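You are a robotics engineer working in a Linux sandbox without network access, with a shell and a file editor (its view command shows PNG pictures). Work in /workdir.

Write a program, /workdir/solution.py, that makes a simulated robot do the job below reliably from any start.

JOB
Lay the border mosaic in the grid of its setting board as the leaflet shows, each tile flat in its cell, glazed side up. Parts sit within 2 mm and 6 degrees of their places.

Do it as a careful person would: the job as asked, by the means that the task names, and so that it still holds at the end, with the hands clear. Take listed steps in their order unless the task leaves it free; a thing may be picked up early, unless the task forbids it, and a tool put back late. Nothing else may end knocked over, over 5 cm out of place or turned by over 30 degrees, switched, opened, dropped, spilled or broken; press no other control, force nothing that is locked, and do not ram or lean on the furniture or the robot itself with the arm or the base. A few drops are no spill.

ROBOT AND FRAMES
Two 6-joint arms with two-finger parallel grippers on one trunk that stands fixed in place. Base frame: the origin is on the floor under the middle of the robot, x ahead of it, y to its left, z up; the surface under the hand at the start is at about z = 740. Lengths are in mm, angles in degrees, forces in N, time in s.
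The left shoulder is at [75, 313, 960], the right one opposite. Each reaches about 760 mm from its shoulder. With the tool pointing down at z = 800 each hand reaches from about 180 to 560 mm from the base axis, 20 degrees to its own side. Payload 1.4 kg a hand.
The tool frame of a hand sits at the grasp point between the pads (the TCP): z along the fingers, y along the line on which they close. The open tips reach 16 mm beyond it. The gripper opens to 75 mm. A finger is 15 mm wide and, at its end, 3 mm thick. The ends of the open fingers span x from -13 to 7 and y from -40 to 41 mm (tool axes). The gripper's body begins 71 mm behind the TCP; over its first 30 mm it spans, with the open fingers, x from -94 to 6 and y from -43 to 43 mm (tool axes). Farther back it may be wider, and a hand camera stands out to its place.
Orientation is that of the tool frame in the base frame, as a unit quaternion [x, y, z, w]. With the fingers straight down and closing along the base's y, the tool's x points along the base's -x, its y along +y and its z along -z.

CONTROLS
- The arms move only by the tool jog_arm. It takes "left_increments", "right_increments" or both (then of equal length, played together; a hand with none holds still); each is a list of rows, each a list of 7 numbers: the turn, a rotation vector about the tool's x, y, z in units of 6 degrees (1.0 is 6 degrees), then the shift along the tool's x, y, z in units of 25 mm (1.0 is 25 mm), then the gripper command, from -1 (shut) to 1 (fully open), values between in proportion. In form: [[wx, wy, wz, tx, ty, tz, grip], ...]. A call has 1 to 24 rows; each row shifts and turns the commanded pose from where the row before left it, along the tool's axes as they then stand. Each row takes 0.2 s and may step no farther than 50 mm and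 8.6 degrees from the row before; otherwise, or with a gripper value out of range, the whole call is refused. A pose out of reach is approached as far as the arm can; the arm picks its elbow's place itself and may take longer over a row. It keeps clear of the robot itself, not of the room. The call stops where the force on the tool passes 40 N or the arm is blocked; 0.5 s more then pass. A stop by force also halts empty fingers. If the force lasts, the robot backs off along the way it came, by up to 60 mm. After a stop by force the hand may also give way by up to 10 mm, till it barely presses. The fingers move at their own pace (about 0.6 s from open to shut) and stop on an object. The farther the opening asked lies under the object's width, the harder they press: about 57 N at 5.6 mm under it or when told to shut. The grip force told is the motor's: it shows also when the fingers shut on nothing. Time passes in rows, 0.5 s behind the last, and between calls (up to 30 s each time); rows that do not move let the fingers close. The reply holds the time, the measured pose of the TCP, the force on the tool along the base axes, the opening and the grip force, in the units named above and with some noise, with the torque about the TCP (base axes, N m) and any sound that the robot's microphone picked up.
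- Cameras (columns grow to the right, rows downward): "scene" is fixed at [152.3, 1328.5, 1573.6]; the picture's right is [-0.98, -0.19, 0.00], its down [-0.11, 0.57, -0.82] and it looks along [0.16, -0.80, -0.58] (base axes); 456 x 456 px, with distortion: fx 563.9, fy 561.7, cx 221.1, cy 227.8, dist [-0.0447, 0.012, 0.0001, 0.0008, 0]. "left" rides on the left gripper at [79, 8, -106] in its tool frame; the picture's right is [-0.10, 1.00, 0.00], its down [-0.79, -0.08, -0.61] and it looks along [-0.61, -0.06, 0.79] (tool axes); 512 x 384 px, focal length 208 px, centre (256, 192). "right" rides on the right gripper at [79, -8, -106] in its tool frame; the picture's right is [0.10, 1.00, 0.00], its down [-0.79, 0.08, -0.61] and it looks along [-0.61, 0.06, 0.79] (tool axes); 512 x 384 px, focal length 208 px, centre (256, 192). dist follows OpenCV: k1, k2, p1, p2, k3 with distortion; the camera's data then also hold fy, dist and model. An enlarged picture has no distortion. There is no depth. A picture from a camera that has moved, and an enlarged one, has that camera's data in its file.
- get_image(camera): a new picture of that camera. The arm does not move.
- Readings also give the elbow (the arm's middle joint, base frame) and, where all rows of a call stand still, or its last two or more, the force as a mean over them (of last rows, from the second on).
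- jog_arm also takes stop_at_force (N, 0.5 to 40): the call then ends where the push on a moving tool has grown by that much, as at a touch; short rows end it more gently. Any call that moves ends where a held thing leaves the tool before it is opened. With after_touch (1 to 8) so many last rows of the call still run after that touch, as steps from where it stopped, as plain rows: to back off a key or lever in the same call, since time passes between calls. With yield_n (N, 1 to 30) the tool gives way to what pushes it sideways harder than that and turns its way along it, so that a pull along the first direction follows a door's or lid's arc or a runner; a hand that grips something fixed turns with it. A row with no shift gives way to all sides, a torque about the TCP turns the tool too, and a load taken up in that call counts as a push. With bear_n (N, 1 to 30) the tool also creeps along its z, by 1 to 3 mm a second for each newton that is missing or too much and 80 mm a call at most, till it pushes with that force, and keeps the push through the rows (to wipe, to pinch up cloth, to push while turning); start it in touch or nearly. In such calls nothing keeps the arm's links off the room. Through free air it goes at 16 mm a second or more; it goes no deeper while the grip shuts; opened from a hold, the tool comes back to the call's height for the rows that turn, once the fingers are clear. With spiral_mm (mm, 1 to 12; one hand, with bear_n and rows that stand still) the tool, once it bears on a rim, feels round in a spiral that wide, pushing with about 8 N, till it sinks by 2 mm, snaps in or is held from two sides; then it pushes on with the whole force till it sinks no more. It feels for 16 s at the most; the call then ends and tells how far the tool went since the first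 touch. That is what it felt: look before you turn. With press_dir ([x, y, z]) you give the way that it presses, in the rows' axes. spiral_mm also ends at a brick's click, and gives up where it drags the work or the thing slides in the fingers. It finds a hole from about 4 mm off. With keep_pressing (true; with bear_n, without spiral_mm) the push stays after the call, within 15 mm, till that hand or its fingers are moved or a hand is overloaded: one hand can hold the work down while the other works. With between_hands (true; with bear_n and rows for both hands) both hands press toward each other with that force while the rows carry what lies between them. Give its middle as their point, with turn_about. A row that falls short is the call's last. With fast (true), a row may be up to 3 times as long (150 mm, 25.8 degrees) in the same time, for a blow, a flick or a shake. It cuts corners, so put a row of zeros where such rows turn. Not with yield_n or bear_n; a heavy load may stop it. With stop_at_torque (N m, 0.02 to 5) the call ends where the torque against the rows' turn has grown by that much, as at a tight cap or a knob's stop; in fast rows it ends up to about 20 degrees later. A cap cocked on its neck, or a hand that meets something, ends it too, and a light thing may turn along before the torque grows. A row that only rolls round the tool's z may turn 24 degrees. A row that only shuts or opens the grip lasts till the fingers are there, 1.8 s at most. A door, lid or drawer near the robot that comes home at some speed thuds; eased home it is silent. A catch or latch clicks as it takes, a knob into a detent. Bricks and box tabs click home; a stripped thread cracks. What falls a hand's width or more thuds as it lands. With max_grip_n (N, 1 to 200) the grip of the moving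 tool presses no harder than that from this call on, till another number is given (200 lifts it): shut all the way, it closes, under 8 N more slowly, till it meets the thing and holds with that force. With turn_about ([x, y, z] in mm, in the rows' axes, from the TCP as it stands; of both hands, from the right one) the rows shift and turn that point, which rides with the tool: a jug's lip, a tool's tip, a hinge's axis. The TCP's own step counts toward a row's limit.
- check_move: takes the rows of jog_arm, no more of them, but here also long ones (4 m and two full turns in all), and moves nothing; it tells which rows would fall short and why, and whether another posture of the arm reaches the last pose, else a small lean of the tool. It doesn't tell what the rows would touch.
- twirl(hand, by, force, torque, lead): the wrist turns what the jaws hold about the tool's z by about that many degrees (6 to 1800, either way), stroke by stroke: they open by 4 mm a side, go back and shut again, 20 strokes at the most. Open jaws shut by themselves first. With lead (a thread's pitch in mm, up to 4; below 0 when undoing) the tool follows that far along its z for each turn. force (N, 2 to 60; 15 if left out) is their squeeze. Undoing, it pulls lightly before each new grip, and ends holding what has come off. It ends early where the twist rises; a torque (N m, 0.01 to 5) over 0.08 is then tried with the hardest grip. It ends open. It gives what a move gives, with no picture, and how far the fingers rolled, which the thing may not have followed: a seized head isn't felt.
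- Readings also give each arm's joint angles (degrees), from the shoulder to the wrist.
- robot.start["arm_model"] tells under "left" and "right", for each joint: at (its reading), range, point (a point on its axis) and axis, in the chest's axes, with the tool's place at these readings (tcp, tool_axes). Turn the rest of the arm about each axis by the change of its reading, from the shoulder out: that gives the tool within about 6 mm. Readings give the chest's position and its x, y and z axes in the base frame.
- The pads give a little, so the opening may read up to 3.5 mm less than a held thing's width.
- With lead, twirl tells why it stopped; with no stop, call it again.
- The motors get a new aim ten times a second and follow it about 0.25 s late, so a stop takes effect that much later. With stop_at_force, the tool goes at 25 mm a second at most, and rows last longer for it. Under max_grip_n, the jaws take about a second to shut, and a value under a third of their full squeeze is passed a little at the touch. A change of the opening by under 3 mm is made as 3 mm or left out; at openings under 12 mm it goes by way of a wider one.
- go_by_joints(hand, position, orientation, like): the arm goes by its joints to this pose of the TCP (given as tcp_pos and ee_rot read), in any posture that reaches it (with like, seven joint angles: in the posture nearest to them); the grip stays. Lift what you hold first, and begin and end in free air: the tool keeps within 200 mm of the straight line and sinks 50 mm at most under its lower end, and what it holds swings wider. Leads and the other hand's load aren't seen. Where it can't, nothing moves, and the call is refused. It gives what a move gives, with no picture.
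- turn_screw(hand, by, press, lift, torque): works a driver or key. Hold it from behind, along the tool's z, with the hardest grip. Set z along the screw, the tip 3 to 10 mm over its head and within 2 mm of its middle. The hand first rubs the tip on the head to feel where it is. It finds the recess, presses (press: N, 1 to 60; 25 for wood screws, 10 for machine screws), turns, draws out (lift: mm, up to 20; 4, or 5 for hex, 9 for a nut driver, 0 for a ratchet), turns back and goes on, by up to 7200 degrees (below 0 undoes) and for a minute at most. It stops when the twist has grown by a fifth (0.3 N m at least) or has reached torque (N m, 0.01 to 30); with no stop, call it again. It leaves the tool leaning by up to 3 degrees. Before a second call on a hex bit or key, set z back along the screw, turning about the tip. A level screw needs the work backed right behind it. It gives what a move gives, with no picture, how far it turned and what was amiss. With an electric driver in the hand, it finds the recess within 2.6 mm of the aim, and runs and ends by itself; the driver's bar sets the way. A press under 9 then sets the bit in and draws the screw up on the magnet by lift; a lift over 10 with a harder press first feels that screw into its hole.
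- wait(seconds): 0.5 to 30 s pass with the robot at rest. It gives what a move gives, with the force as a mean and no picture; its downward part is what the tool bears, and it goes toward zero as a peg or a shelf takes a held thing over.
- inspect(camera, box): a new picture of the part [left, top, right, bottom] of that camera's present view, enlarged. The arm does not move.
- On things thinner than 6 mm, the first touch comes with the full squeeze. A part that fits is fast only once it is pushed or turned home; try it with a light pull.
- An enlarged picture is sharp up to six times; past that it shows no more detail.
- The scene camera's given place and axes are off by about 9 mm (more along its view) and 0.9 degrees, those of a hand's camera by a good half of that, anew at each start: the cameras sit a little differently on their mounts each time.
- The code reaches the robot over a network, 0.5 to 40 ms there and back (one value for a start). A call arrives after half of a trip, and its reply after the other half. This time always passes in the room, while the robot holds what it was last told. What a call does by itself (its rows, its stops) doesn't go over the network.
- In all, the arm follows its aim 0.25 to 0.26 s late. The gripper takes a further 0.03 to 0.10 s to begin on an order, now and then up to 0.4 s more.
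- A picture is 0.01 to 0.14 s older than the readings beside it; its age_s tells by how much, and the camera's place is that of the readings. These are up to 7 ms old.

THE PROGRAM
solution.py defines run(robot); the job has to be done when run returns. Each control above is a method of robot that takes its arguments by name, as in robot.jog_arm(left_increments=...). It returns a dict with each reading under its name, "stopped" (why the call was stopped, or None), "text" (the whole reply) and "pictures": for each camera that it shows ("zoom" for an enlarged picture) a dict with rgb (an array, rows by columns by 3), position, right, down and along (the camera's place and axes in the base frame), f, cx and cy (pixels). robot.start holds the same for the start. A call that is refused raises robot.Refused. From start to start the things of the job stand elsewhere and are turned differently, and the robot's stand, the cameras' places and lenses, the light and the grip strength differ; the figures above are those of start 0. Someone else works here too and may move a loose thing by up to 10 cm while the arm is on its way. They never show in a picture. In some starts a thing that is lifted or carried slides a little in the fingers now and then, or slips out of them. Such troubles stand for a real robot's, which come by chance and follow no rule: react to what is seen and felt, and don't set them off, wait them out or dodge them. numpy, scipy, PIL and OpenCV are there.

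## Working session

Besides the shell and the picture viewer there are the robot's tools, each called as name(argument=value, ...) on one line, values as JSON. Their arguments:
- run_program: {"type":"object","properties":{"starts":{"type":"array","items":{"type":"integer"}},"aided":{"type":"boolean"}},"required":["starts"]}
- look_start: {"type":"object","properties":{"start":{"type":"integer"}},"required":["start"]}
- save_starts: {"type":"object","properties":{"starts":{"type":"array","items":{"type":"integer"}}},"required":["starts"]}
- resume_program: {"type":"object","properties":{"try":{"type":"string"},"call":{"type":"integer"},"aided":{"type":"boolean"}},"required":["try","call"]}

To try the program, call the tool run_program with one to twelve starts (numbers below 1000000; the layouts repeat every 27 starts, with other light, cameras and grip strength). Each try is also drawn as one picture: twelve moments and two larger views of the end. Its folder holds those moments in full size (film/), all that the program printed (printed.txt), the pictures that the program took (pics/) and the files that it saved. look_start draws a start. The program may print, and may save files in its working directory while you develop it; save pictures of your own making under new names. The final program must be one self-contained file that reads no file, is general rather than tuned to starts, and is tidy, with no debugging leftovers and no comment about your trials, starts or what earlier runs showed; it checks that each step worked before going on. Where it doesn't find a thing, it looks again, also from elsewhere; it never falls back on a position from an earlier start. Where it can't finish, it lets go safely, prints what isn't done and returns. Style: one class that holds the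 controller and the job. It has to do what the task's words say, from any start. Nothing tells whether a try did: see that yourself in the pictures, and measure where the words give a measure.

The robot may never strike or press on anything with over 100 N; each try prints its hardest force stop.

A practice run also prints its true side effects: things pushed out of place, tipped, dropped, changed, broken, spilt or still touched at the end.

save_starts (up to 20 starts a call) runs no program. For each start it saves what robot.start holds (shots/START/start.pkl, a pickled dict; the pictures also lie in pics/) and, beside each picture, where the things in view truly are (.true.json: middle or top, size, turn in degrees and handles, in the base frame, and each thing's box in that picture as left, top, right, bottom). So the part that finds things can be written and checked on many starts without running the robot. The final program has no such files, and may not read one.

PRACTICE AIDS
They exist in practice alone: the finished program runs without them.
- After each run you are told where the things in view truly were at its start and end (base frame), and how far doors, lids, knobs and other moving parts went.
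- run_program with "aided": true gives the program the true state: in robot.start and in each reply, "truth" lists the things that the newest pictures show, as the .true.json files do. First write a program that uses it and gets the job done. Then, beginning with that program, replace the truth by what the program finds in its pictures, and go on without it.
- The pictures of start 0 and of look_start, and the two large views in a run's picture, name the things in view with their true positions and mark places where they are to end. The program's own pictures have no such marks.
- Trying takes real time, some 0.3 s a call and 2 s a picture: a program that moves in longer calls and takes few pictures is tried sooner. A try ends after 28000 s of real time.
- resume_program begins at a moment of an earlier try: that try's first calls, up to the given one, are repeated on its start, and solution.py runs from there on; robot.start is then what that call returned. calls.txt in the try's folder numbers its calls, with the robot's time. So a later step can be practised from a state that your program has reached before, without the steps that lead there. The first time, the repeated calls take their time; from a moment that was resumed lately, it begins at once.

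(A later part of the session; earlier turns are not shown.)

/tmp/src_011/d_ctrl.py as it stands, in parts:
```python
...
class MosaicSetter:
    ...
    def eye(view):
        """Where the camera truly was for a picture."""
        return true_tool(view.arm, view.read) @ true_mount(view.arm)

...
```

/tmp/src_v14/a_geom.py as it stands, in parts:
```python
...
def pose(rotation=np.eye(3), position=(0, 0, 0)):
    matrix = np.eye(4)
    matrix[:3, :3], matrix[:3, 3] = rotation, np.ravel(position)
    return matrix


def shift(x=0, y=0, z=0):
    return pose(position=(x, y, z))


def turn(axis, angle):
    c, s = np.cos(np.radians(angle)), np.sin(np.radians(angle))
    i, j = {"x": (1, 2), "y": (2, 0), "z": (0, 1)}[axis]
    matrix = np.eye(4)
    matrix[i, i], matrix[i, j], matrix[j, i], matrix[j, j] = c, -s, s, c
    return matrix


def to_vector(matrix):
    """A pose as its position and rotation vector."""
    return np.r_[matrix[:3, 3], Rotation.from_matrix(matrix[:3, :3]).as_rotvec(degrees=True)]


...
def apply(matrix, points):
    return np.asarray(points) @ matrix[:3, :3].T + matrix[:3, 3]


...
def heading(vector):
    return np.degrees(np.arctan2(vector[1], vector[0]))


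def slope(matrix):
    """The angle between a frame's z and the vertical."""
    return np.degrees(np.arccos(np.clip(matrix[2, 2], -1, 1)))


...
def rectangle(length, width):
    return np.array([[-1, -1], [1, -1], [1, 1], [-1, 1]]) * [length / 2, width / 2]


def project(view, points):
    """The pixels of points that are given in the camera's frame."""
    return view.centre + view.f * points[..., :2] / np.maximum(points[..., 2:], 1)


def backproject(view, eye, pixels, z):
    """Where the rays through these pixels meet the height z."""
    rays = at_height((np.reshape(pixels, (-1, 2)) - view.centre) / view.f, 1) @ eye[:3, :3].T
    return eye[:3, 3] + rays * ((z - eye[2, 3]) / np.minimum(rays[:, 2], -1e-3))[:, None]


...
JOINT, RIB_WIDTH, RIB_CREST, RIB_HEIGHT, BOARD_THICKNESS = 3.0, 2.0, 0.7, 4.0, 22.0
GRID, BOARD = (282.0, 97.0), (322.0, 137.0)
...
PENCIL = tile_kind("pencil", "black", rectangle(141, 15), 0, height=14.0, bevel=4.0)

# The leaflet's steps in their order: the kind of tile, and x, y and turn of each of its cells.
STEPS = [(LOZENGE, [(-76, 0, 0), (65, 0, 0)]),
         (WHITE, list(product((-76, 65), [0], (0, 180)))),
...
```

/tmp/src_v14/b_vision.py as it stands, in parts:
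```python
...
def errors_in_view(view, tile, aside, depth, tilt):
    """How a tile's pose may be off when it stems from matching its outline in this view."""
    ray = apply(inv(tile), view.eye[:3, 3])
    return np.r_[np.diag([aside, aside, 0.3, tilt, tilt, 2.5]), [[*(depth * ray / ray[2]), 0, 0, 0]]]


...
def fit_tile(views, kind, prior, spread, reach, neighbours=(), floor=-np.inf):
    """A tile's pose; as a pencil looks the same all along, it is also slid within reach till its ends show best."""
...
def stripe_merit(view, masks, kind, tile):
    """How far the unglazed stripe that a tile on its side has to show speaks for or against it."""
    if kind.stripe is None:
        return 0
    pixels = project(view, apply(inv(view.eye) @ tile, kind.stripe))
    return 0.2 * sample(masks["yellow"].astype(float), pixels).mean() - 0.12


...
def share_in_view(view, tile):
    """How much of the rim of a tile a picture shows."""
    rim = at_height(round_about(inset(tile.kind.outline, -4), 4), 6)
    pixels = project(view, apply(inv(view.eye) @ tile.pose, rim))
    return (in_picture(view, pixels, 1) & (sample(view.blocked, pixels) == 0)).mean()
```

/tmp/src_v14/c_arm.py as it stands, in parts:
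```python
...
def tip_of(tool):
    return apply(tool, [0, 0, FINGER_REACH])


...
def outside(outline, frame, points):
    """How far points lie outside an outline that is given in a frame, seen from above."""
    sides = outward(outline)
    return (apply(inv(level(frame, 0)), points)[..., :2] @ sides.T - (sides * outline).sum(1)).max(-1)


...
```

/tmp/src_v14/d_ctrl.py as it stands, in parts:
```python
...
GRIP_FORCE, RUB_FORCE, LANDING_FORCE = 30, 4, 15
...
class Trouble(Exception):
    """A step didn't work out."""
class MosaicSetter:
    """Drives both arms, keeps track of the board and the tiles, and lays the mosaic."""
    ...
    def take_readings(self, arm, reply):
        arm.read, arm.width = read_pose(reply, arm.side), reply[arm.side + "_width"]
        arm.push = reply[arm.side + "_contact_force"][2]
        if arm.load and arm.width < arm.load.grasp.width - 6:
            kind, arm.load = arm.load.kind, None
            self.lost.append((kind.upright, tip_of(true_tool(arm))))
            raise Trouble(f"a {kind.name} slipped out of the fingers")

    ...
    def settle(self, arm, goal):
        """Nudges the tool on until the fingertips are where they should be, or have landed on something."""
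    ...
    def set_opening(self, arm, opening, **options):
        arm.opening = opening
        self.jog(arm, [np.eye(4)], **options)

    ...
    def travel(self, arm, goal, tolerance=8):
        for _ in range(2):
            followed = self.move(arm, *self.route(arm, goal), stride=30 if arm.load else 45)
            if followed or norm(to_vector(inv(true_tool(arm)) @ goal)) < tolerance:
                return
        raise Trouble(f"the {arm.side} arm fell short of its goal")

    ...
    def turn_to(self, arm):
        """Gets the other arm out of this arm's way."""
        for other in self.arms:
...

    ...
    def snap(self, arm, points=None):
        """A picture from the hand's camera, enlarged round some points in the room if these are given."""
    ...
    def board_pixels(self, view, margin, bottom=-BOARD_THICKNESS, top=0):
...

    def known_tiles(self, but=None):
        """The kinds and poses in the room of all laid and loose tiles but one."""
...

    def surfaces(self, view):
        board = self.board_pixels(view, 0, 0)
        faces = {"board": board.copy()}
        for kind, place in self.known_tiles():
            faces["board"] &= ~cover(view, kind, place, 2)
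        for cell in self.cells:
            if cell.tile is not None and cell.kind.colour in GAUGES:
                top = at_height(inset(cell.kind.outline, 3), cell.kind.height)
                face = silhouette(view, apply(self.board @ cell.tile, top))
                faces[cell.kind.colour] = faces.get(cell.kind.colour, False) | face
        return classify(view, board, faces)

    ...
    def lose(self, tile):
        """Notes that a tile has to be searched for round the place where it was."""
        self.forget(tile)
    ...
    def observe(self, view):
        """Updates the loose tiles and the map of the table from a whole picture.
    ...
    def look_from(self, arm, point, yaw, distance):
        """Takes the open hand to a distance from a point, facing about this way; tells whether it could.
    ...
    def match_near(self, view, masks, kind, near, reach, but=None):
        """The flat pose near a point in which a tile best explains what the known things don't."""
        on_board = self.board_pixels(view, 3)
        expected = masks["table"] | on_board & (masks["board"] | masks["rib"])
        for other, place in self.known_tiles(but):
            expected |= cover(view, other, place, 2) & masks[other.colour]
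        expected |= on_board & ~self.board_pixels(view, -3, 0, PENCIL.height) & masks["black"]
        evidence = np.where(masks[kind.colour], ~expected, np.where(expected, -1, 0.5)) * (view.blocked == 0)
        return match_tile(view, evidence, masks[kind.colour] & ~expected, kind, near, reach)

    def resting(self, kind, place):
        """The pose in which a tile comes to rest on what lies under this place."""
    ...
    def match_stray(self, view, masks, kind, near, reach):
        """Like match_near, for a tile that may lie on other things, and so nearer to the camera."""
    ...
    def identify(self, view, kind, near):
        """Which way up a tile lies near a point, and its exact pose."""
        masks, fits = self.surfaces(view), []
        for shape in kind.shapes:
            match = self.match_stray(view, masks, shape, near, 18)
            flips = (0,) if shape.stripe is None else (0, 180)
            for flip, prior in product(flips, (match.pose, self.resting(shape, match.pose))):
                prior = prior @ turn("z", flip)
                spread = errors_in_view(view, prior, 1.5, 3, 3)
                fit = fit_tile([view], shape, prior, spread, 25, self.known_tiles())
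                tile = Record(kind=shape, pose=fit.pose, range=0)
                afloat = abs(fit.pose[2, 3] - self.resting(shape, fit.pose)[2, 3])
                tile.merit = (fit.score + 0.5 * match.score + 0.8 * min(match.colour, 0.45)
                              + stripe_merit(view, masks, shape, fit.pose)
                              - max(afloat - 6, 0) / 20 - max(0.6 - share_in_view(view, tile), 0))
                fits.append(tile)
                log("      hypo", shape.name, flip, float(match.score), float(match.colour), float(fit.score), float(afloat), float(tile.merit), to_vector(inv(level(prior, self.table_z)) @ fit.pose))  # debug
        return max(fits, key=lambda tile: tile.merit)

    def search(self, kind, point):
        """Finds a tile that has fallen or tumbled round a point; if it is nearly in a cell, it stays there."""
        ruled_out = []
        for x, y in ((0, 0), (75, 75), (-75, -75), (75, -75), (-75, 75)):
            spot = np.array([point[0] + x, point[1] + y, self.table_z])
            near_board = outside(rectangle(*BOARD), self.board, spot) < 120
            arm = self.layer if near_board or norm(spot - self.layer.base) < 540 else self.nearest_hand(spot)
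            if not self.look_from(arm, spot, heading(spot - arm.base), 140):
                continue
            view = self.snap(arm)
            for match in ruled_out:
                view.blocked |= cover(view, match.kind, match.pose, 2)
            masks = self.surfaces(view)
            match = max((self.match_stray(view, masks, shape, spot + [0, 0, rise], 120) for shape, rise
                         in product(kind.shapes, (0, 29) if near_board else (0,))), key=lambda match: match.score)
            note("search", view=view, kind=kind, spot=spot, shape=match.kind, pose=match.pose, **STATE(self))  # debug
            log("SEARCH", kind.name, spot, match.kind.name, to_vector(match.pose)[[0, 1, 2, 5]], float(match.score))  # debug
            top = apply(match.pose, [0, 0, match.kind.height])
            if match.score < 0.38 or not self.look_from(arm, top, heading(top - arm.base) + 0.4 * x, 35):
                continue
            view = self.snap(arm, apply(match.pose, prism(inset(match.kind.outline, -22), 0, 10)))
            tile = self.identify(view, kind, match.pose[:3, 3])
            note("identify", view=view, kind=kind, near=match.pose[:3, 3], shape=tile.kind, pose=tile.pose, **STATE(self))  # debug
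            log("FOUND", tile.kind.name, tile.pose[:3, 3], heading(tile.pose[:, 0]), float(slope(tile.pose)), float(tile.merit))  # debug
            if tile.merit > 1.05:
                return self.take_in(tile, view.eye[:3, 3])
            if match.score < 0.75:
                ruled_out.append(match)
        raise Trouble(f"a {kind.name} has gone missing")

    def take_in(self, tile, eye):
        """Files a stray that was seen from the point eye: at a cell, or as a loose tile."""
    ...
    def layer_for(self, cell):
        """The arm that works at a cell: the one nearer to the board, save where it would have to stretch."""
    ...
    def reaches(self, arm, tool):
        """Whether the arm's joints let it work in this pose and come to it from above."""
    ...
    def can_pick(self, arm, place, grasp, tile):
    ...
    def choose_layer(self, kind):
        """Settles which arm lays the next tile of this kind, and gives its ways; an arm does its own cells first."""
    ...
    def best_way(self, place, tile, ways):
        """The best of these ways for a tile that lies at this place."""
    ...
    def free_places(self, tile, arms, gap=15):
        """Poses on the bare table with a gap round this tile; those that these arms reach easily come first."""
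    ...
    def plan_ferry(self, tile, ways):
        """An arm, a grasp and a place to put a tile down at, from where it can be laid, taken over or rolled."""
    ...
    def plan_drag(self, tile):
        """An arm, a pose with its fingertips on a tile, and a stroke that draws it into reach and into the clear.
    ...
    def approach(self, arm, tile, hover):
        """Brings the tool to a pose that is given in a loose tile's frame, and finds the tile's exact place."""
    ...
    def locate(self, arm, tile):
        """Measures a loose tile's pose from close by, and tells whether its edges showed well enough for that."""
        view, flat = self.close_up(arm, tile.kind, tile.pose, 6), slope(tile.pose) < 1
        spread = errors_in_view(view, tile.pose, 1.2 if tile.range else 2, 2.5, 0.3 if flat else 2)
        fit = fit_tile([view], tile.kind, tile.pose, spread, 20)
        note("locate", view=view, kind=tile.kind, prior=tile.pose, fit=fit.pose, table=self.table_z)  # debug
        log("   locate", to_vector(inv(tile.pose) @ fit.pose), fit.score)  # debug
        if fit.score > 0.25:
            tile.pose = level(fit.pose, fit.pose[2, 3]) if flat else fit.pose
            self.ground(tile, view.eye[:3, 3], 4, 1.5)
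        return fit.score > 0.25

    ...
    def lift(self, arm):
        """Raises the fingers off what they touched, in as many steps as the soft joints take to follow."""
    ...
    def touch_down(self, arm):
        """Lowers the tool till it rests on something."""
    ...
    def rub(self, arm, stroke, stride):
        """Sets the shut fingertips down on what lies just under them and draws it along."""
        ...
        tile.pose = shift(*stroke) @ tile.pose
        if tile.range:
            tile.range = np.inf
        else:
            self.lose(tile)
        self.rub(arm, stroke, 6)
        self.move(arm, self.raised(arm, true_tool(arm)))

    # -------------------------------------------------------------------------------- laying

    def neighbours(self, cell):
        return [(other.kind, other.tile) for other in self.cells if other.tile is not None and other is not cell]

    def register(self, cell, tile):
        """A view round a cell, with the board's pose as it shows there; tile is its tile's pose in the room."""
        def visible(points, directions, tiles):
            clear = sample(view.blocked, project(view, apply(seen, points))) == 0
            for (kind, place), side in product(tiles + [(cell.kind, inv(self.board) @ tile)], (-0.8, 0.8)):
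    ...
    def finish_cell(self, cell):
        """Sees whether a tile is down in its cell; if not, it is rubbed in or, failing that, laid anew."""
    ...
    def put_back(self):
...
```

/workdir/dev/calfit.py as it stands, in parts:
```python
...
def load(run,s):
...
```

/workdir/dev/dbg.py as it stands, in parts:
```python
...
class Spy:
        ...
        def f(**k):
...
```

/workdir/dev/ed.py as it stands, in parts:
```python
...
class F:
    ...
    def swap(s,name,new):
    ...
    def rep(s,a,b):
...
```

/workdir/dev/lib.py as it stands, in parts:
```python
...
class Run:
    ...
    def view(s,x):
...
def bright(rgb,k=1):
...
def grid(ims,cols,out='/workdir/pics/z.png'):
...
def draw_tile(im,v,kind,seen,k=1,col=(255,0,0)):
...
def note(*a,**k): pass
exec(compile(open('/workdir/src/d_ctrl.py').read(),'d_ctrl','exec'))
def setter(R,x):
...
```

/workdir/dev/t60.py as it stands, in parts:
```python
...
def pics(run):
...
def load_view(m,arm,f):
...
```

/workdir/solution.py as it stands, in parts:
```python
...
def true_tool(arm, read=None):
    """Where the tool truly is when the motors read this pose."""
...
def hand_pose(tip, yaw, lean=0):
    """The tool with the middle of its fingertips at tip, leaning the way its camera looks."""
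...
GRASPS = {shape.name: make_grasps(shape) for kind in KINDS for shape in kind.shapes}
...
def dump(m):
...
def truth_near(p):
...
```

```bash
cd /workdir && sed -n '/^def visible_edges/,/^$/p' src/b_vision.py && cat > /tmp/n.py <<'EOF'
__name__='x';exec(open('/workdir/dev/t60.py').read())
def log(*a): pass
run='050_start25';F=dict(pics(run))
m=MosaicSetter(Record(start=pickle.load(open('/workdir/shots/25/start.pkl','rb'))));L=m.arms[0];m.layer=L
L.errors,m.board,L.table_colour,m.map=pickle.load(open('/tmp/s25.pkl','rb'))
for c in m.cells:
    p=(m.board@c.pose)[:2,3]
    if not(c.kind is PENCIL and p[0]>420 and p[1]<100): c.tile=c.pose@shift(z=-.8);c.seated=c.done=True
m.bare[:]=True
ims=[]
for n in map(int,sys.argv[1:]):
    v=load_view(m,L,F[n]);masks=m.surfaces(v)
    if 'zoom' in F[n]:
        t=m.identify(v,PENCIL,near);print(n,t.kind.name,to_vector(t.pose),round(t.merit,2));ims.append(draw_tile(bright(v.rgb),v,t.kind,inv(v.eye)@t.pose))
    else:
        spot=np.array([500,180,m.table_z])
        match = max((m.match_stray(v, masks, shape, spot + [0, 0, rise], 120) for shape, rise in product(PENCIL.shapes, (0, 29))), key=lambda match: match.score)
        print(n,match.kind.name,to_vector(match.pose),round(match.score,2));near=match.pose[:3,3]
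grid(ims,3)
EOF
(python3 /tmp/n.py 1497 1500 & python3 /tmp/n.py 1724 1727 1730 1735; wait)
python3 - <<'EOF'
exec(open('/workdir/dev/ed.py').read())
with F('src/d_ctrl.py') as f:
    f.rep('''        evidence = np.where(masks[kind.colour], ~expected, np.where(expected, -1, 0.5)) * (view.blocked == 0)
''','''        evidence = np.where(masks[kind.colour], ~expected, np.where(expected, -1, 0.5)) * (view.blocked == 0)
        if near[2] < self.table_z + 6 and outside(SLAB.outline, self.board, near) > 0:
            evidence[self.board_pixels(view, 0, 0) & (evidence < 0)] = -0.2
''') if 0 else None
    f.rep('''    def surfaces(self, view):''','''    def slab(self):
        """The board as a thing that hides what lies on the table behind it."""
        return [(SLAB, self.board @ shift(z=-BOARD_THICKNESS))]

    def surfaces(self, view):''')
    f.rep("fit = fit_tile([view], shape, prior, spread, 25, self.known_tiles())","fit = fit_tile([view], shape, prior, spread, 25, self.known_tiles() + self.slab())")
    f.rep("fit = fit_tile([view], tile.kind, tile.pose, spread, 20)","fit = fit_tile([view], tile.kind, tile.pose, spread, 20, self.slab())")
with F('src/a_geom.py') as f:
    f.rep('''
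# The leaflet's steps in''','''SLAB = Record(outline=rectangle(*BOARD), height=BOARD_THICKNESS - 2, radius=norm(BOARD) / 2)

# The leaflet's steps in''')
EOF
./build.sh dev/full.py; (python3 /tmp/n.py 1497 1500 & python3 /tmp/n.py 1724 1727 1730 1735; wait)
```

```text
def visible_edges(view, kind, tile, neighbours, floor):
    """The pieces of a tile's edges above the floor that a view shows, in the tile's frame."""
    seen = inv(view.eye) @ tile
    points, directions, halves = tile_edges(kind, view, seen)
    pixels, places = project(view, apply(seen, points)), apply(tile, points)
    usable = in_picture(view, pixels, 8) & (sample(view.blocked, pixels) == 0) & (places[:, 2] > floor)
    for other, place in neighbours:
        usable &= ~hidden_by(other, place, view.eye[:3, 3], places)
    return points[usable], directions[usable], halves[usable]

1497 pencil [466.81 239.37 760.98   0.     0.    90.96] 0.69
1500 pencil [474.18 249.16 758.6    1.05   0.37  88.83] 1.08
1724 pencil [470.76 239.97 756.66   0.     0.    88.8 ] 0.74
1727 pencil [468.17 236.13 764.46  -7.07  -6.    88.56] 0.99
1730 pencil [430.46 161.67 775.03   0.     0.    90.96] 0.35
1735 pencil [420.97 157.72 776.11   0.     0.     0.  ] -0.6
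1497 pencil [466.81 239.37 760.98   0.     0.    90.96] 0.69
1500 pencil [474.19 249.71 758.03  -0.24   2.98  87.92] 1.07
1724 pencil [470.76 239.97 756.66   0.     0.    88.8 ] 0.74
1727 pencil [468.17 236.13 764.46  -7.07  -6.    88.56] 0.99
1730 pencil [430.46 161.67 775.03   0.     0.    90.96] 0.35
1735 pencil [420.97 157.72 776.11   0.     0.     0.  ] -0.6
```

View /workdir/pics/z.png

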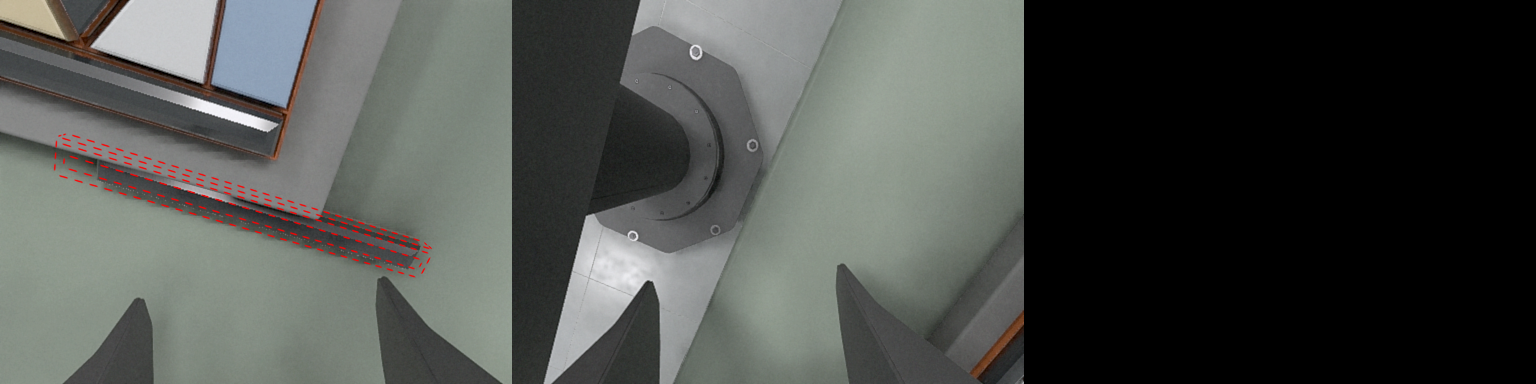

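```bash
cd /workdir && cp /tmp/src_v14/*.py src/ && python3 - <<'EOF'
exec(open('/workdir/dev/ed.py').read())
with F('src/d_ctrl.py') as f:
    f.swap('identify','''    def beside_board(self, point):
        return -15 < outside(rectangle(*BOARD), self.board, point) < 35

    def identify(self, whole, kind, near):
        """Which way up a tile lies near a point, and its exact pose; the board may hide part of it."""
        masks, fits = self.surfaces(whole), []
        guesses = [(whole, self.match_stray(whole, masks, shape, near, 18)) for shape in kind.shapes]
        if self.beside_board(near):
            rest = Record(**{**vars(whole), "blocked": whole.blocked | self.board_pixels(whole, 2, 0)})
            low = backproject(whole, whole.eye, project(whole, apply(inv(whole.eye), near)), self.table_z)[0]
            guesses += [(rest, self.match_near(rest, masks, shape, low, 30)) for shape in kind.shapes]
        for view, match in guesses:
            shape = match.kind
            flips = (0,) if shape.stripe is None else (0, 180)
            priors = (match.pose, self.resting(shape, match.pose)) if view is whole else (match.pose,)
            for flip, prior in product(flips, priors):
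                prior = prior @ turn("z", flip)
                spread = errors_in_view(view, prior, 1.5, 3, 3)
                fit = fit_tile([view], shape, prior, spread, 25, self.known_tiles())
                tile = Record(kind=shape, pose=fit.pose, range=0)
                sunk = -outside(rectangle(*BOARD), self.board, apply(fit.pose, shape.rim)).min()
                floor = self.table_z if view is not whole and sunk < 4 else self.resting(shape, fit.pose)[2, 3]
                afloat = abs(fit.pose[2, 3] - floor)
                tile.merit = (fit.score + 0.5 * match.score + 0.8 * min(match.colour, 0.45)
                              + stripe_merit(view, masks, shape, fit.pose)
                              - max(afloat - 6, 0) / 20 - max(0.6 - share_in_view(whole, tile), 0))
                fits.append(tile)
                log("      hypo", view is whole, shape.name, flip, float(match.score), float(match.colour), float(fit.score), float(afloat), float(tile.merit), to_vector(fit.pose))  # debug
        return max(fits, key=lambda tile: tile.merit)
''')
    f.rep('''            if match.score < 0.38 or not self.look_from(arm, top, heading(top - arm.base) + 0.4 * x, 35):
''','''            if match.score < 0.38 or not self.look_from(arm, top, self.facing_at(arm, top, 0.4 * x), 35):
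''')
    f.rep('''    def search(self, kind, point):''','''    def facing_at(self, arm, point, aside):
        """Which way a hand should face to look at a point: away from the arm's foot, or along the board's edge."""
        bearing = heading(point - arm.base) + aside
        if not self.beside_board(point):
            return bearing
        x, y = abs(apply(inv(self.board), point)[:2]) - np.array(BOARD) / 2
        return bearing + (heading(self.board[:, int(x > y + 50)]) - bearing + 90) % 180 - 90

    def search(self, kind, point):''')
EOF
sed -i 's/^def log(\*a): pass/def log(*a):\n    if a[0].strip()=="hypo" and a[8]>.85: print("   ",*[round(x,2) if isinstance(x,float) else x for x in a])/' /tmp/n.py
cat >> /tmp/n.py <<'EOF'
m.take_in(t,v.eye[:3,3]);print('taken',to_vector(t.pose),m.facing_at(L,t.pose[:3,3],0))
m.clear_of_trunk=lambda *a:True
ways=m.choose_layer(PENCIL);w=m.best_way(t.pose,t,ways);print('way',w and (w.grasp.lean,w.grasp.height,w.grasp.pose[:3,3]))
import time;t0=time.time()
p=m.plan_ferry(t,ways);print('ferry',p and (p[0].side,p[1].pose[:3,3],p[2][:3,3]),time.time()-t0)
p=m.plan_drag(t);print('drag',p and (p[0].side,tip_of(p[1]),180-slope(p[1]),p[2]),time.time()-t0)
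EOF
./build.sh dev/full.py; (timeout 100 python3 /tmp/n.py 1497 1500 > /tmp/o1 2>&1 & timeout 100 python3 /tmp/n.py 1699 1702 1718 1721 1724 1727 >/tmp/o2 2>&1; wait); cat /tmp/o1 /tmp/o2; grep -n "resume" -l dev/*.py | head; cat dev/dbg.py | head -70
```

```text
d_ctrl:611: RuntimeWarning: overflow encountered in multiply
1497 pencil [466.81 239.37 760.98   0.     0.    90.96] 0.69
          hypo True pencil 0 0.72 0.57 0.36 5.47 1.08 [474.18 249.16 758.6    1.05   0.37  88.83]
          hypo True pencil 0 0.72 0.57 0.36 5.47 1.08 [474.18 249.16 758.6    1.05   0.37  88.83]
          hypo False pencil 0 0.59 0.72 0.49 0.03 1.15 [474.3  240.59 741.24   2.85  -2.4   89.87]
          hypo False pencil on its side 0 0.44 0.47 0.44 0.5 0.9 [477.89 240.12 741.77   4.57  -6.46 -91.41]
          hypo False pencil on its side 180 0.44 0.47 0.46 4.89 0.92 [475.58 241.03 736.38   6.03   5.89  88.61]
          hypo False pencil upside down 0 0.42 0.0 0.67 1.24 0.88 [473.31 240.05 740.03  -0.3    1.07  88.47]
1500 pencil [474.3  240.59 741.24   2.85  -2.4   89.87] 1.15
taken [474.33 240.19 741.27   0.     0.    89.89] -90.11866936447352
way (0, 6.5, array([41.5,  0. , 22.5]))
ferry ('left', array([38.5,  0. , 19.5]), array([470.83, 296.09, 741.27])) 1.080202579498291
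drag ('left', array([468.2 , 279.2 , 755.27]), np.float64(0.0), array([40.,  0.,  0.])) 1.203521966934204
d_ctrl:611: RuntimeWarning: overflow encountered in multiply
1699 pencil [476.   232.5  741.27   0.     0.    88.8 ] 0.53
          hypo True pencil 0 0.69 0.62 0.26 1.9 0.96 [466.81 226.26 765.17   4.84   0.87  89.99]
          hypo True pencil 0 0.69 0.62 0.26 1.9 0.96 [466.81 226.26 765.17   4.84   0.87  89.99]
          hypo False pencil 0 0.53 0.75 0.54 1.71 1.17 [475.02 242.66 739.56  -0.22  -0.43  88.91]
1702 pencil [475.02 242.66 739.56  -0.22  -0.43  88.91] 1.17
1718 pencil [461.87 241.23 763.27   0.     0.    90.96] 0.6
          hypo True pencil 0 0.71 0.7 0.23 0.47 0.95 [467.19 237.75 762.8   -2.35  -2.54  88.73]
          hypo True pencil 0 0.71 0.7 0.23 0.47 0.95 [467.19 237.75 762.8   -2.35  -2.54  88.73]
          hypo False pencil 0 0.57 0.83 0.43 1.44 1.08 [474.64 240.89 739.83   0.72  -0.96  89.21]
          hypo False pencil on its side 0 0.47 0.57 0.42 1.45 0.9 [475.42 239.74 742.72  -1.68  -0.64 -92.03]
1721 pencil [474.64 240.89 739.83   0.72  -0.96  89.21] 1.08
1724 pencil [470.76 239.97 756.66   0.     0.    88.8 ] 0.74
          hypo True pencil 0 0.71 0.62 0.27 1.19 0.99 [468.17 236.13 764.46  -7.07  -6.    88.56]
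          hypo True pencil 0 0.71 0.62 0.27 1.19 0.99 [468.17 236.13 764.46  -7.07  -6.    88.56]
          hypo False pencil 0 0.6 0.76 0.47 1.31 1.13 [474.88 243.35 739.96  -0.18   0.95  88.53]
1727 pencil [474.88 243.35 739.96  -0.18   0.95  88.53] 1.13
taken [474.47 243.28 741.27   0.     0.    88.53] -90.11866936447352
way (0, 6.5, array([41.5,  0. , 22.5]))
ferry ('left', array([38.5,  0. , 19.5]), array([470.83, 296.09, 741.27])) 0.9940602779388428
drag ('left', array([469.27, 282.43, 755.27]), np.float64(0.0), array([40.,  0.,  0.])) 1.106307029724121

import pickle, time, builtins
np.set_printoptions(precision=2,suppress=True,linewidth=200)
NOTES=[];TRUTH={}
class Spy:
    def __init__(s,r): s.r=r;s.start=r.start;s.Refused=r.Refused;s.n=0;s.t=0;s.last=None;s.truth=r.start.get('truth')
    def __getattr__(s,name):
        def f(**k):
            s.n+=1;r=getattr(s.r,name)(**k);s.t=r.get('time_s',s.t);s.last=r
            if r.get('truth'): s.truth=r['truth']
            if r.get('stopped') or 'short by' in r.get('text','') or 'sound' in r.get('text','').lower(): log('  !',name,r.get('stopped'),r['text'][-250:].replace('\n',' | '))
            NOTES.append(dict(tag='call',n=s.n,name=name,args=k,reply={a:b for a,b in r.items() if a!='pictures'}))
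            return r
        return f
SPY=None;LINES=[]
def log(*a):
    LINES.append(f'{SPY.n:4d} {SPY.t:6.1f} '+' '.join(f'{x:.2f}' if isinstance(x,float) else str(x) for x in a))
def _pack(b):
    if isinstance(b,Record) and hasattr(b,'rgb'): return dict(n=b.n,side=b.arm.side,f=b.f,centre=b.centre,read=b.read,width=b.width,errors=b.arm.errors.copy(),gains=b.arm.gains,eye=b.eye)
    if isinstance(b,Record) and hasattr(b,'rings'): return b.name
    if isinstance(b,list): return [_pack(x) for x in b]
    return b
def note(tag,**k): NOTES.append(dict(tag=tag,n=SPY.n,**{a:_pack(b) for a,b in k.items()}))
_snap=MosaicSetter.snap
def snap(self,*a,**k):
    v=_snap(self,*a,**k);v.n=SPY.n;return v
MosaicSetter.snap=snap
def run(robot):
    global SPY
    SPY=Spy(robot);t=time.time();c=time.process_time()
    try: main(SPY)
    except Exception:
        import traceback;log(traceback.format_exc());print(traceback.format_exc()[-600:])
    finally:
        st={a:b for a,b in SPY.start.items() if a!='pictures'};st['pictures']={a:{k:v for k,v in b.items() if k!='rgb'} for a,b in SPY.start['pictures'].items()}
        pickle.dump(dict(start=st,notes=NOTES,states=STATES),open('notes.pkl','wb'));open('log.txt','w').write('\n'.join(LINES)+'\n')
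        print('calls',SPY.n,'sim',SPY.t,'real',round(time.time()-t),'cpu',round(time.process_time()-c))
def STATE(m): return dict(board=m.board.copy(),map=m.map,relief=m.relief.astype(np.float16),cells=[c.tile for c in m.cells],tiles=[(t.kind.name,t.pose) for t in m.tiles],colours=[getattr(a,'table_colour',None) for a in m.arms])
_advance=MosaicSetter.advance
import io,zlib
_IDS={id(s):('shape',s.name) for k in KINDS for s in k.shapes};_IDS.update({id(g):('grasp',n,i) for n,G in GRASPS.items() for i,g in enumerate(G)})
class _P(pickle.Pickler):
    def persistent_id(s,o): return _IDS.get(id(o))
class _U(pickle.Unpickler):
    def persistent_load(s,p): return next(x for k in KINDS for x in k.shapes if x.name==p[1]) if p[0]=='shape' else GRASPS[p[1]][p[2]]
STATES={}
def dump(m):
    b=io.BytesIO();_P(b).dump({k:v for k,v in m.__dict__.items() if k not in('robot','board_views')});STATES[SPY.n]=zlib.compress(b.getvalue())
def restore(robot,run,n):
    d=pickle.load(open(f'/workdir/runs/{run}/notes.pkl','rb'));st=d['start']
    for p in st['pictures'].values(): p['rgb']=np.zeros((384,512,3),np.uint8)
    robot.start=st;robot.n=n;m=MosaicSetter(robot);m.__dict__.update(_U(io.BytesIO(zlib.decompress(d['states'][n]))).load());m.prepare=lambda:None;return m
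def advance(self,kind):
    if 'prepare' in self.__dict__: del self.prepare
    dump(self);log('-- advance',kind.name)
    try: _advance(self,kind)
    except (Trouble,self.robot.Refused) as e:
        log('TROUBLE',type(e).__name__,e);raise
    finally: open('log.txt','w').write('\n'.join(LINES)+'\n')
MosaicSetter.advance=advance
def truth_near(p):
    if not SPY.truth: return None
    T=SPY.truth['things'] if isinstance(SPY.truth,dict) else SPY.truth
    t=min(T,key=lambda t:norm(np.array(t['centre'][:2])-p[:2]));return (t['name'],t['centre'],t['yaw'],t['tilt'],t['foot_top_z'])
_take_in=MosaicSetter.take_in
def take_in(self,tile,eye):
    log('   truth',truth_near(tile.pose[:3,3]));_take_in(self,tile,eye)
MosaicSetter.take_in=take_in
def full(robot,m=None):
    m=m or MosaicSetter(robot)
```

View /workdir/pics/z.png

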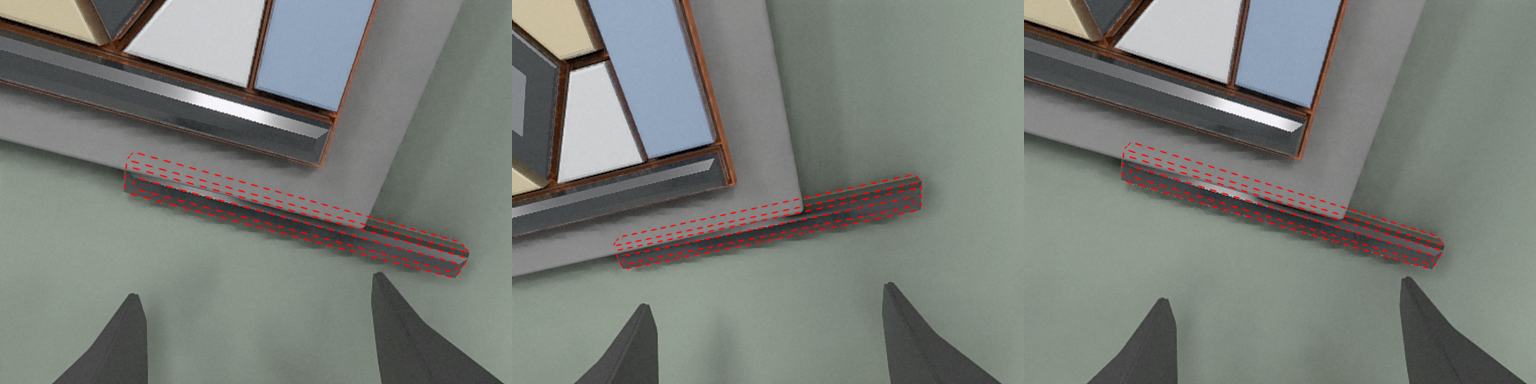

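```bash
cd /workdir && sed -n 611p solution.py && python3 - <<'EOF'
exec(open('/workdir/dev/ed.py').read())
with F('src/d_ctrl.py') as f:
    f.rep('''    # -------------------------------------------------------------------------------- laying
''','''    def cell_round(self, tile):
        """The cell in which a pencil lies on its side, too low beside its neighbours for the usual grasps."""
        for cell in self.cells if tile.kind is PENCIL.shapes[1] else ():
            off = inv(self.board @ cell.pose) @ tile.pose
            if cell.kind is PENCIL and (abs(off[:3, 3]) < [15, 4, 4.5]).all() and abs(off[1, 0]) < 0.1:
                return cell
        return None

    def pinch_out(self, tile, cell, tilt=22, height=7.5):
        """Takes a pencil out of its cell with the hand tilted outwards, one fingertip in the joint beside it."""
        arm = self.layer = self.layer_for(cell)
        outwards = np.sign(cell.pose[1, 3] * self.board[:3, 1] @ tile.pose[:3, 1])
        options = [shift(0, outwards / 2, height) @ turn("x", -tilt * outwards) @ hand_pose([0, 0, 0], yaw, lean)
                   for lean, yaw in product((0, 15, -15, 30, -30), (0, 180))]
        hold = next((hold for hold in options if self.reaches(arm, tile.pose @ hold)), options[0])
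        self.failed_picks.append(tile.pose[:3, 3])
        arm.opening = 22
        self.approach(arm, tile, shift(z=14) @ hold)
        self.locate(arm, tile)
        self.lose(tile)
        self.settle(arm, tile.pose @ shift(z=4) @ hold)
        self.touch_down(arm)
        log("   pinch at", to_vector(inv(tile.pose) @ shift(*tip_of(true_tool(arm))))[:3])  # debug
        self.set_opening(arm, 0, max_grip_n=GRIP_FORCE)
        log("   pinched", arm.width, to_vector(inv(tile.pose) @ shift(*tip_of(true_tool(arm))))[:3])  # debug
        self.lift(arm)
        log("   lifted", arm.width)  # debug
        if arm.width < 8:
            raise Trouble("the pencil on its side didn't come out of its cell")
        grasp = max(GRASPS[tile.kind.name], key=lambda grasp: 3 * grasp.height - grasp.cost)
        places = [place for place in self.free_places(tile, [arm]) if self.can_pick(arm, place, grasp, tile)]
        self.lost.pop()
        arm.load = Record(kind=tile.kind, grasp=grasp, origin=places[0] if places else tile.pose)
        self.put_back()

    def roll_out(self, tile, cell, inside=3, length=14):
        """Rolls a pencil out of its cell with the fingertips on its outer edge."""
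        arm = self.layer = self.layer_for(cell)
        outwards = np.sign(cell.pose[1, 3] * self.board[:3, 1] @ tile.pose[:3, 1])
        options = [hand_pose([0, inside * outwards, tile.kind.height], yaw, lean)
                   for lean, yaw in product((0, 15, -15, 30, -30), (0, 180))]
        hold = next((hold for hold in options if self.reaches(arm, tile.pose @ hold)), options[0])
        self.failed_picks.append(tile.pose[:3, 3])
        arm.opening = 40
        self.approach(arm, tile, shift(z=20) @ hold)
        self.locate(arm, tile)
        self.lose(tile)
        self.set_opening(arm, 0)
        self.settle(arm, tile.pose @ shift(z=4) @ hold)
        self.rub(arm, length * outwards * tile.pose[:3, 1], 0.6)

    # -------------------------------------------------------------------------------- laying
''')
EOF
cat > /tmp/o.py <<'EOF'
__name__='x';exec(open('/workdir/dev/t60.py').read())
s=sys.argv[1]
m=MosaicSetter(Record(start=pickle.load(open(f'/workdir/shots/{s}/start.pkl','rb'))));L=m.arms[0];m.layer=L
L.errors,m.board,L.table_colour,m.map=pickle.load(open(f'/tmp/s{s}.pkl','rb'));m.arms[1].table_colour=L.table_colour
for n,f in pics('050_start'+s):
    if 40<n<200 and 'left' in f: m.observe(load_view(m,L,f))
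print(m.bare.sum(),len(m.tiles))
pickle.dump((L.errors,m.board,L.table_colour,m.map,m.bare,m.relief),open(f'/workdir/dev/s{s}.pkl','wb'))
EOF
cat > dev/res.py <<'EOF'
def revive(robot,s):
    robot.start=pickle.load(open(f'/workdir/shots/{s}/start.pkl','rb'))
    m=MosaicSetter(robot);L=m.layer=m.arms[0]
    L.errors,m.board,L.table_colour,m.map,m.bare,m.relief=pickle.load(open(f'/workdir/dev/s{s}.pkl','rb'));m.arms[1].table_colour=L.table_colour
    r=robot.wait(seconds=.5)
    for a in m.arms: m.take_readings(a,r)
    for c in m.cells: c.tile=c.pose@shift(z=-.8);c.seated=c.done=True
    m.surveys=2
    return m
def cell_at(m,x,y): return min(m.cells,key=lambda c:norm((m.board@c.pose)[:2,3]-[x,y]))
def peek(m,p):
    m.look_from(m.layer,p,heading(p-m.layer.base),100);m.snap(m.layer);log('TRUTH',truth_near(p))
def show(*keys):
    for l in LINES:
        if any(k in l for k in keys): print(l[:170])
EOF
cat > dev/e43.py <<'EOF'
def main(robot):
    m=revive(robot,156);c=cell_at(m,499,121);c.seated=c.done=False
    try: m.finish_cell(c)
    except Trouble as e: log('TROUBLE',e)
    t=m.tiles[0];log('TRUTH',truth_near(t.pose[:3,3]),to_vector(t.pose),m.cell_round(t) is c)
    p=t.pose[:3,3].copy()
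    try: m.pinch_out(t,c)
    except Trouble as e: log('TROUBLE',e)
    peek(m,p)
    show('TR','pinch','lifted','locate','touch','!')
EOF
./build.sh dev/full.py; (python3 /tmp/o.py 156 & python3 /tmp/o.py 25; wait) 2>&1 | tail -3; ./build.sh dev/res.py dev/e43.py
```

```text
    """The flat pose within reach of the point near in which a tile best fits the evidence.
28442 20
27335 20
```

resume_program(try="050_start156", call=1727, aided=true)

```text
start 156: the program ran to its end; ended at 1984 s after 21 calls; force stops 0; side effects: none; picture: runs/052_start156/film.png
truly, at the start (base frame, mm): wide bar tile middle [304.0, 194.0, 745.0], turned -117.0 degrees; lozenge tile middle [723.0, -241.0, 745.0], turned -7.0 degrees; narrow bar tile middle [500.0, 432.0, 745.0], turned 105.0 degrees; narrow bar tile middle [389.0, -327.0, 745.0], turned 49.0 degrees; corner tile middle [339.0, -190.0, 745.0], turned 75.0 degrees; corner tile middle [387.0, -250.0, 745.0], turned -135.0 degrees; corner tile middle [455.0, 272.0, 745.0], turned -116.0 degrees; corner tile middle [577.0, 389.0, 745.0], turned 171.0 degrees; pencil tile middle [335.0, -61.0, 747.0], turned -60.0 degrees; pencil tile middle [569.0, -34.0, 747.0], turned -76.0 degrees; wide bar tile middle [365.0, 340.0, 745.0], turned -102.0 degrees; lozenge tile middle [671.0, 538.0, 745.0], turned -110.0 degrees; narrow bar tile middle [611.0, 117.0, 745.0], turned -60.0 degrees; narrow bar tile middle [428.0, -171.0, 745.0], turned -76.0 degrees; corner tile middle [678.0, 378.0, 745.0], turned -140.0 degrees; corner tile middle [543.0, -163.0, 745.0], turned -66.0 degrees
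truly, at the end (base frame, mm): wide bar tile middle [457.0, 178.0, 767.0], turned 90.0 degrees; lozenge tile middle [458.0, -15.0, 767.0], turned -91.0 degrees; narrow bar tile middle [457.0, 79.0, 767.0], turned 90.0 degrees; narrow bar tile middle [458.0, -82.0, 767.0], turned 90.0 degrees; corner tile middle [441.0, -35.0, 767.0], turned 90.0 degrees; corner tile middle [475.0, 4.0, 767.0], turned -90.0 degrees; corner tile middle [441.0, 145.0, 767.0], turned 90.0 degrees; corner tile middle [474.0, 106.0, 767.0], turned -90.0 degrees; pencil tile middle [499.0, -20.0, 769.0], turned 90.0 degrees; pencil tile middle [498.0, 121.0, 769.0], turned 90.0 degrees; wide bar tile middle [458.0, 37.0, 767.0], turned -90.0 degrees; lozenge tile middle [459.0, 126.0, 767.0], turned -90.0 degrees; narrow bar tile middle [457.0, 60.0, 767.0], turned -90.0 degrees; narrow bar tile middle [458.0, -63.0, 767.0], turned 89.0 degrees; corner tile middle [474.0, 146.0, 767.0], turned -90.0 degrees; corner tile middle [441.0, 107.0, 767.0], turned 90.0 degrees
  10 1956.8 TROUBLE the pencil has fallen on its side
  10 1956.8 TRUTH ('pencil tile', [498.0, 121.0, 769.0], 90.0, 75, [762.0, 777.0]) [484.81 121.48 764.25  15.14  13.98  89.4 ] True
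  13 1971.7    locate [-0.89 -1.02 -4.15 -1.72  0.34 -0.19] 0.67
  16 1976.0    touch [441.34 130.03 775.84] [-0.6, 1.4, 7.4]
  16 1976.0    pinch at [ 9.53 45.84  2.65]
  17 1977.3    pinched 0.00 [ 5.87 27.63  6.32]
  18 1978.5    lifted 0.00
  18 1978.5 TROUBLE the pencil on its side didn't come out of its cell
  21 1983.7 TRUTH ('pencil tile', [498.0, 121.0, 769.0], 90.0, 75, [762.0, 777.0])
calls 21 sim 1983.7 real 63 cpu 10
```

```bash
cd /workdir && python3 - <<'EOF'
exec(open('/workdir/dev/ed.py').read())
s=open('src/d_ctrl.py').read()
a=s.index('    def pinch_out(');b=s.index('    # -------------------------------------------------------------------------------- laying')
open('/tmp/pinch.txt','w').write(s[a:b])
s=s[:a]+'''    def roll_out(self, tile, cell, inside=3, length=14):
        """Rolls a pencil over the rib outside its cell, with the fingertips on its outer edge."""
        arm = self.layer = self.layer_for(cell)
        outwards = self.board[:3, 1] * np.sign(cell.pose[1, 3])
        top = apply(tile.pose, [0, 0, tile.kind.height / 2]) + inside * outwards + [0, 0, 8]
        options = [hand_pose(top, heading(self.board[:, 0]) + angle, lean)
                   for lean, angle in product((0, 15, -15, 30, -30), (0, 180))]
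        tool = next((tool for tool in options if self.reaches(arm, tool)), options[0])
        self.failed_picks.append(tile.pose[:3, 3])
        self.lose(tile)
        self.turn_to(arm)
        arm.opening = 0
        self.travel(arm, shift(z=12) @ tool)
        self.settle(arm, shift(z=3) @ tool)
        log("   roll from", top, tip_of(true_tool(arm)), 180 - slope(tool))  # debug
        self.rub(arm, length * outwards, 0.6)

'''+s[b:]
open('src/d_ctrl.py','w').write(s)
EOF
cat > dev/e43.py <<'EOF'
def main(robot):
    m=revive(robot,156);c=cell_at(m,499,121);c.seated=c.done=False
    try: m.finish_cell(c)
    except Trouble as e: log('TROUBLE',e)
    t=m.tiles[0];log('TRUTH',truth_near(t.pose[:3,3]),to_vector(t.pose),m.cell_round(t) is c)
    p=t.pose[:3,3].copy()
    try: m.roll_out(t,c)
    except Trouble as e: log('TROUBLE',e)
    peek(m,p)
    show('TR','roll','rub','locate','touch','!')
EOF
./build.sh dev/res.py dev/e43.py; grep -l "identify" dev/t*.py | tail -3; cat runs/052_start156/log.txt | cut -c1-200
```

```text
dev/t29.py
dev/t35.py
dev/t42.py
   5 1951.8    ribs 150 0.60 1 [-1.87 -0.18  0.17 -0.11 -0.35  0.08]
   9 1956.8    ribs 147 0.73 1 [ 0.34 -1.35  0.3   0.15  0.16 -0.11]
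  10 1956.8    home 0.32 other 0.61 [-2.66 -1.18  3.31  1.83] -8.97
  10 1956.8 LAID pencil on its side [  -0.29   -2.41    0.32   -0.89  -29.17 -177.26] [-2.66 -1.18  3.31  1.83] 0.61
  10 1956.8 TROUBLE the pencil has fallen on its side
  10 1956.8 TRUTH ('pencil tile', [498.0, 121.0, 769.0], 90.0, 75, [762.0, 777.0]) [484.81 121.48 764.25  15.14  13.98  89.4 ] True
  13 1971.7    locate [-0.89 -1.02 -4.15 -1.72  0.34 -0.19] 0.67
  16 1976.0    touch [441.34 130.03 775.84] [-0.6, 1.4, 7.4]
  16 1976.0    pinch at [ 9.53 45.84  2.65]
  17 1977.3    pinched 0.00 [ 5.87 27.63  6.32]
  18 1978.5    lifted 0.00
  18 1978.5 TROUBLE the pencil on its side didn't come out of its cell
  21 1983.7 TRUTH ('pencil tile', [498.0, 121.0, 769.0], 90.0, 75, [762.0, 777.0])
```

resume_program(try="050_start156", call=1727, aided=true)

```text
start 156: the program ran to its end; ended at 1985 s after 23 calls; force stops 0; side effects: none; picture: runs/053_start156/film.png
truly, at the start (base frame, mm): wide bar tile middle [304.0, 194.0, 745.0], turned -117.0 degrees; lozenge tile middle [723.0, -241.0, 745.0], turned -7.0 degrees; narrow bar tile middle [500.0, 432.0, 745.0], turned 105.0 degrees; narrow bar tile middle [389.0, -327.0, 745.0], turned 49.0 degrees; corner tile middle [339.0, -190.0, 745.0], turned 75.0 degrees; corner tile middle [387.0, -250.0, 745.0], turned -135.0 degrees; corner tile middle [455.0, 272.0, 745.0], turned -116.0 degrees; corner tile middle [577.0, 389.0, 745.0], turned 171.0 degrees; pencil tile middle [335.0, -61.0, 747.0], turned -60.0 degrees; pencil tile middle [569.0, -34.0, 747.0], turned -76.0 degrees; wide bar tile middle [365.0, 340.0, 745.0], turned -102.0 degrees; lozenge tile middle [671.0, 538.0, 745.0], turned -110.0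 degrees; narrow bar tile middle [611.0, 117.0, 745.0], turned -60.0 degrees; narrow bar tile middle [428.0, -171.0, 745.0], turned -76.0 degrees; corner tile middle [678.0, 378.0, 745.0], turned -140.0 degrees; corner tile middle [543.0, -163.0, 745.0], turned -66.0 degrees
truly, at the end (base frame, mm): wide bar tile middle [457.0, 178.0, 767.0], turned 90.0 degrees; lozenge tile middle [458.0, -15.0, 767.0], turned -91.0 degrees; narrow bar tile middle [457.0, 79.0, 767.0], turned 90.0 degrees; narrow bar tile middle [458.0, -82.0, 767.0], turned 90.0 degrees; corner tile middle [441.0, -35.0, 767.0], turned 90.0 degrees; corner tile middle [475.0, 4.0, 767.0], turned -90.0 degrees; corner tile middle [441.0, 145.0, 767.0], turned 90.0 degrees; corner tile middle [474.0, 106.0, 767.0], turned -90.0 degrees; pencil tile middle [499.0, -20.0, 769.0], turned 90.0 degrees; pencil tile middle [501.0, 121.0, 771.0], turned 90.0 degrees; wide bar tile middle [458.0, 37.0, 767.0], turned -90.0 degrees; lozenge tile middle [458.0, 126.0, 767.0], turned -90.0 degrees; narrow bar tile middle [457.0, 60.0, 767.0], turned -90.0 degrees; narrow bar tile middle [458.0, -62.0, 767.0], turned 89.0 degrees; corner tile middle [474.0, 146.0, 767.0], turned -90.0 degrees; corner tile middle [441.0, 107.0, 767.0], turned 90.0 degrees
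  11 1957.7 TROUBLE the pencil has fallen on its side
  11 1957.7 TRUTH ('pencil tile', [498.0, 121.0, 769.0], 90.0, 75, [762.0, 777.0]) [485.01 121.96 764.28  15.06  14.15  89.37] True
  15 1968.6    roll from [489.92 121.9  777.96] [489.96 121.95 780.35] 0.00
  16 1970.8    touch [490.32 121.12 774.83] [-1.9, 0.1, 6.6]
  17 1972.9    touch [490.3  121.24 774.76] [-0.3, -1.0, 6.8]
  19 1979.8    rub to [504.24 122.1  761.28] [-3.7, 0.0, 6.9]
  23 1985.4 TRUTH ('pencil tile', [501.0, 121.0, 771.0], 90.0, 35, [762.0, 780.0])
calls 23 sim 1985.4 real 58 cpu 6
```

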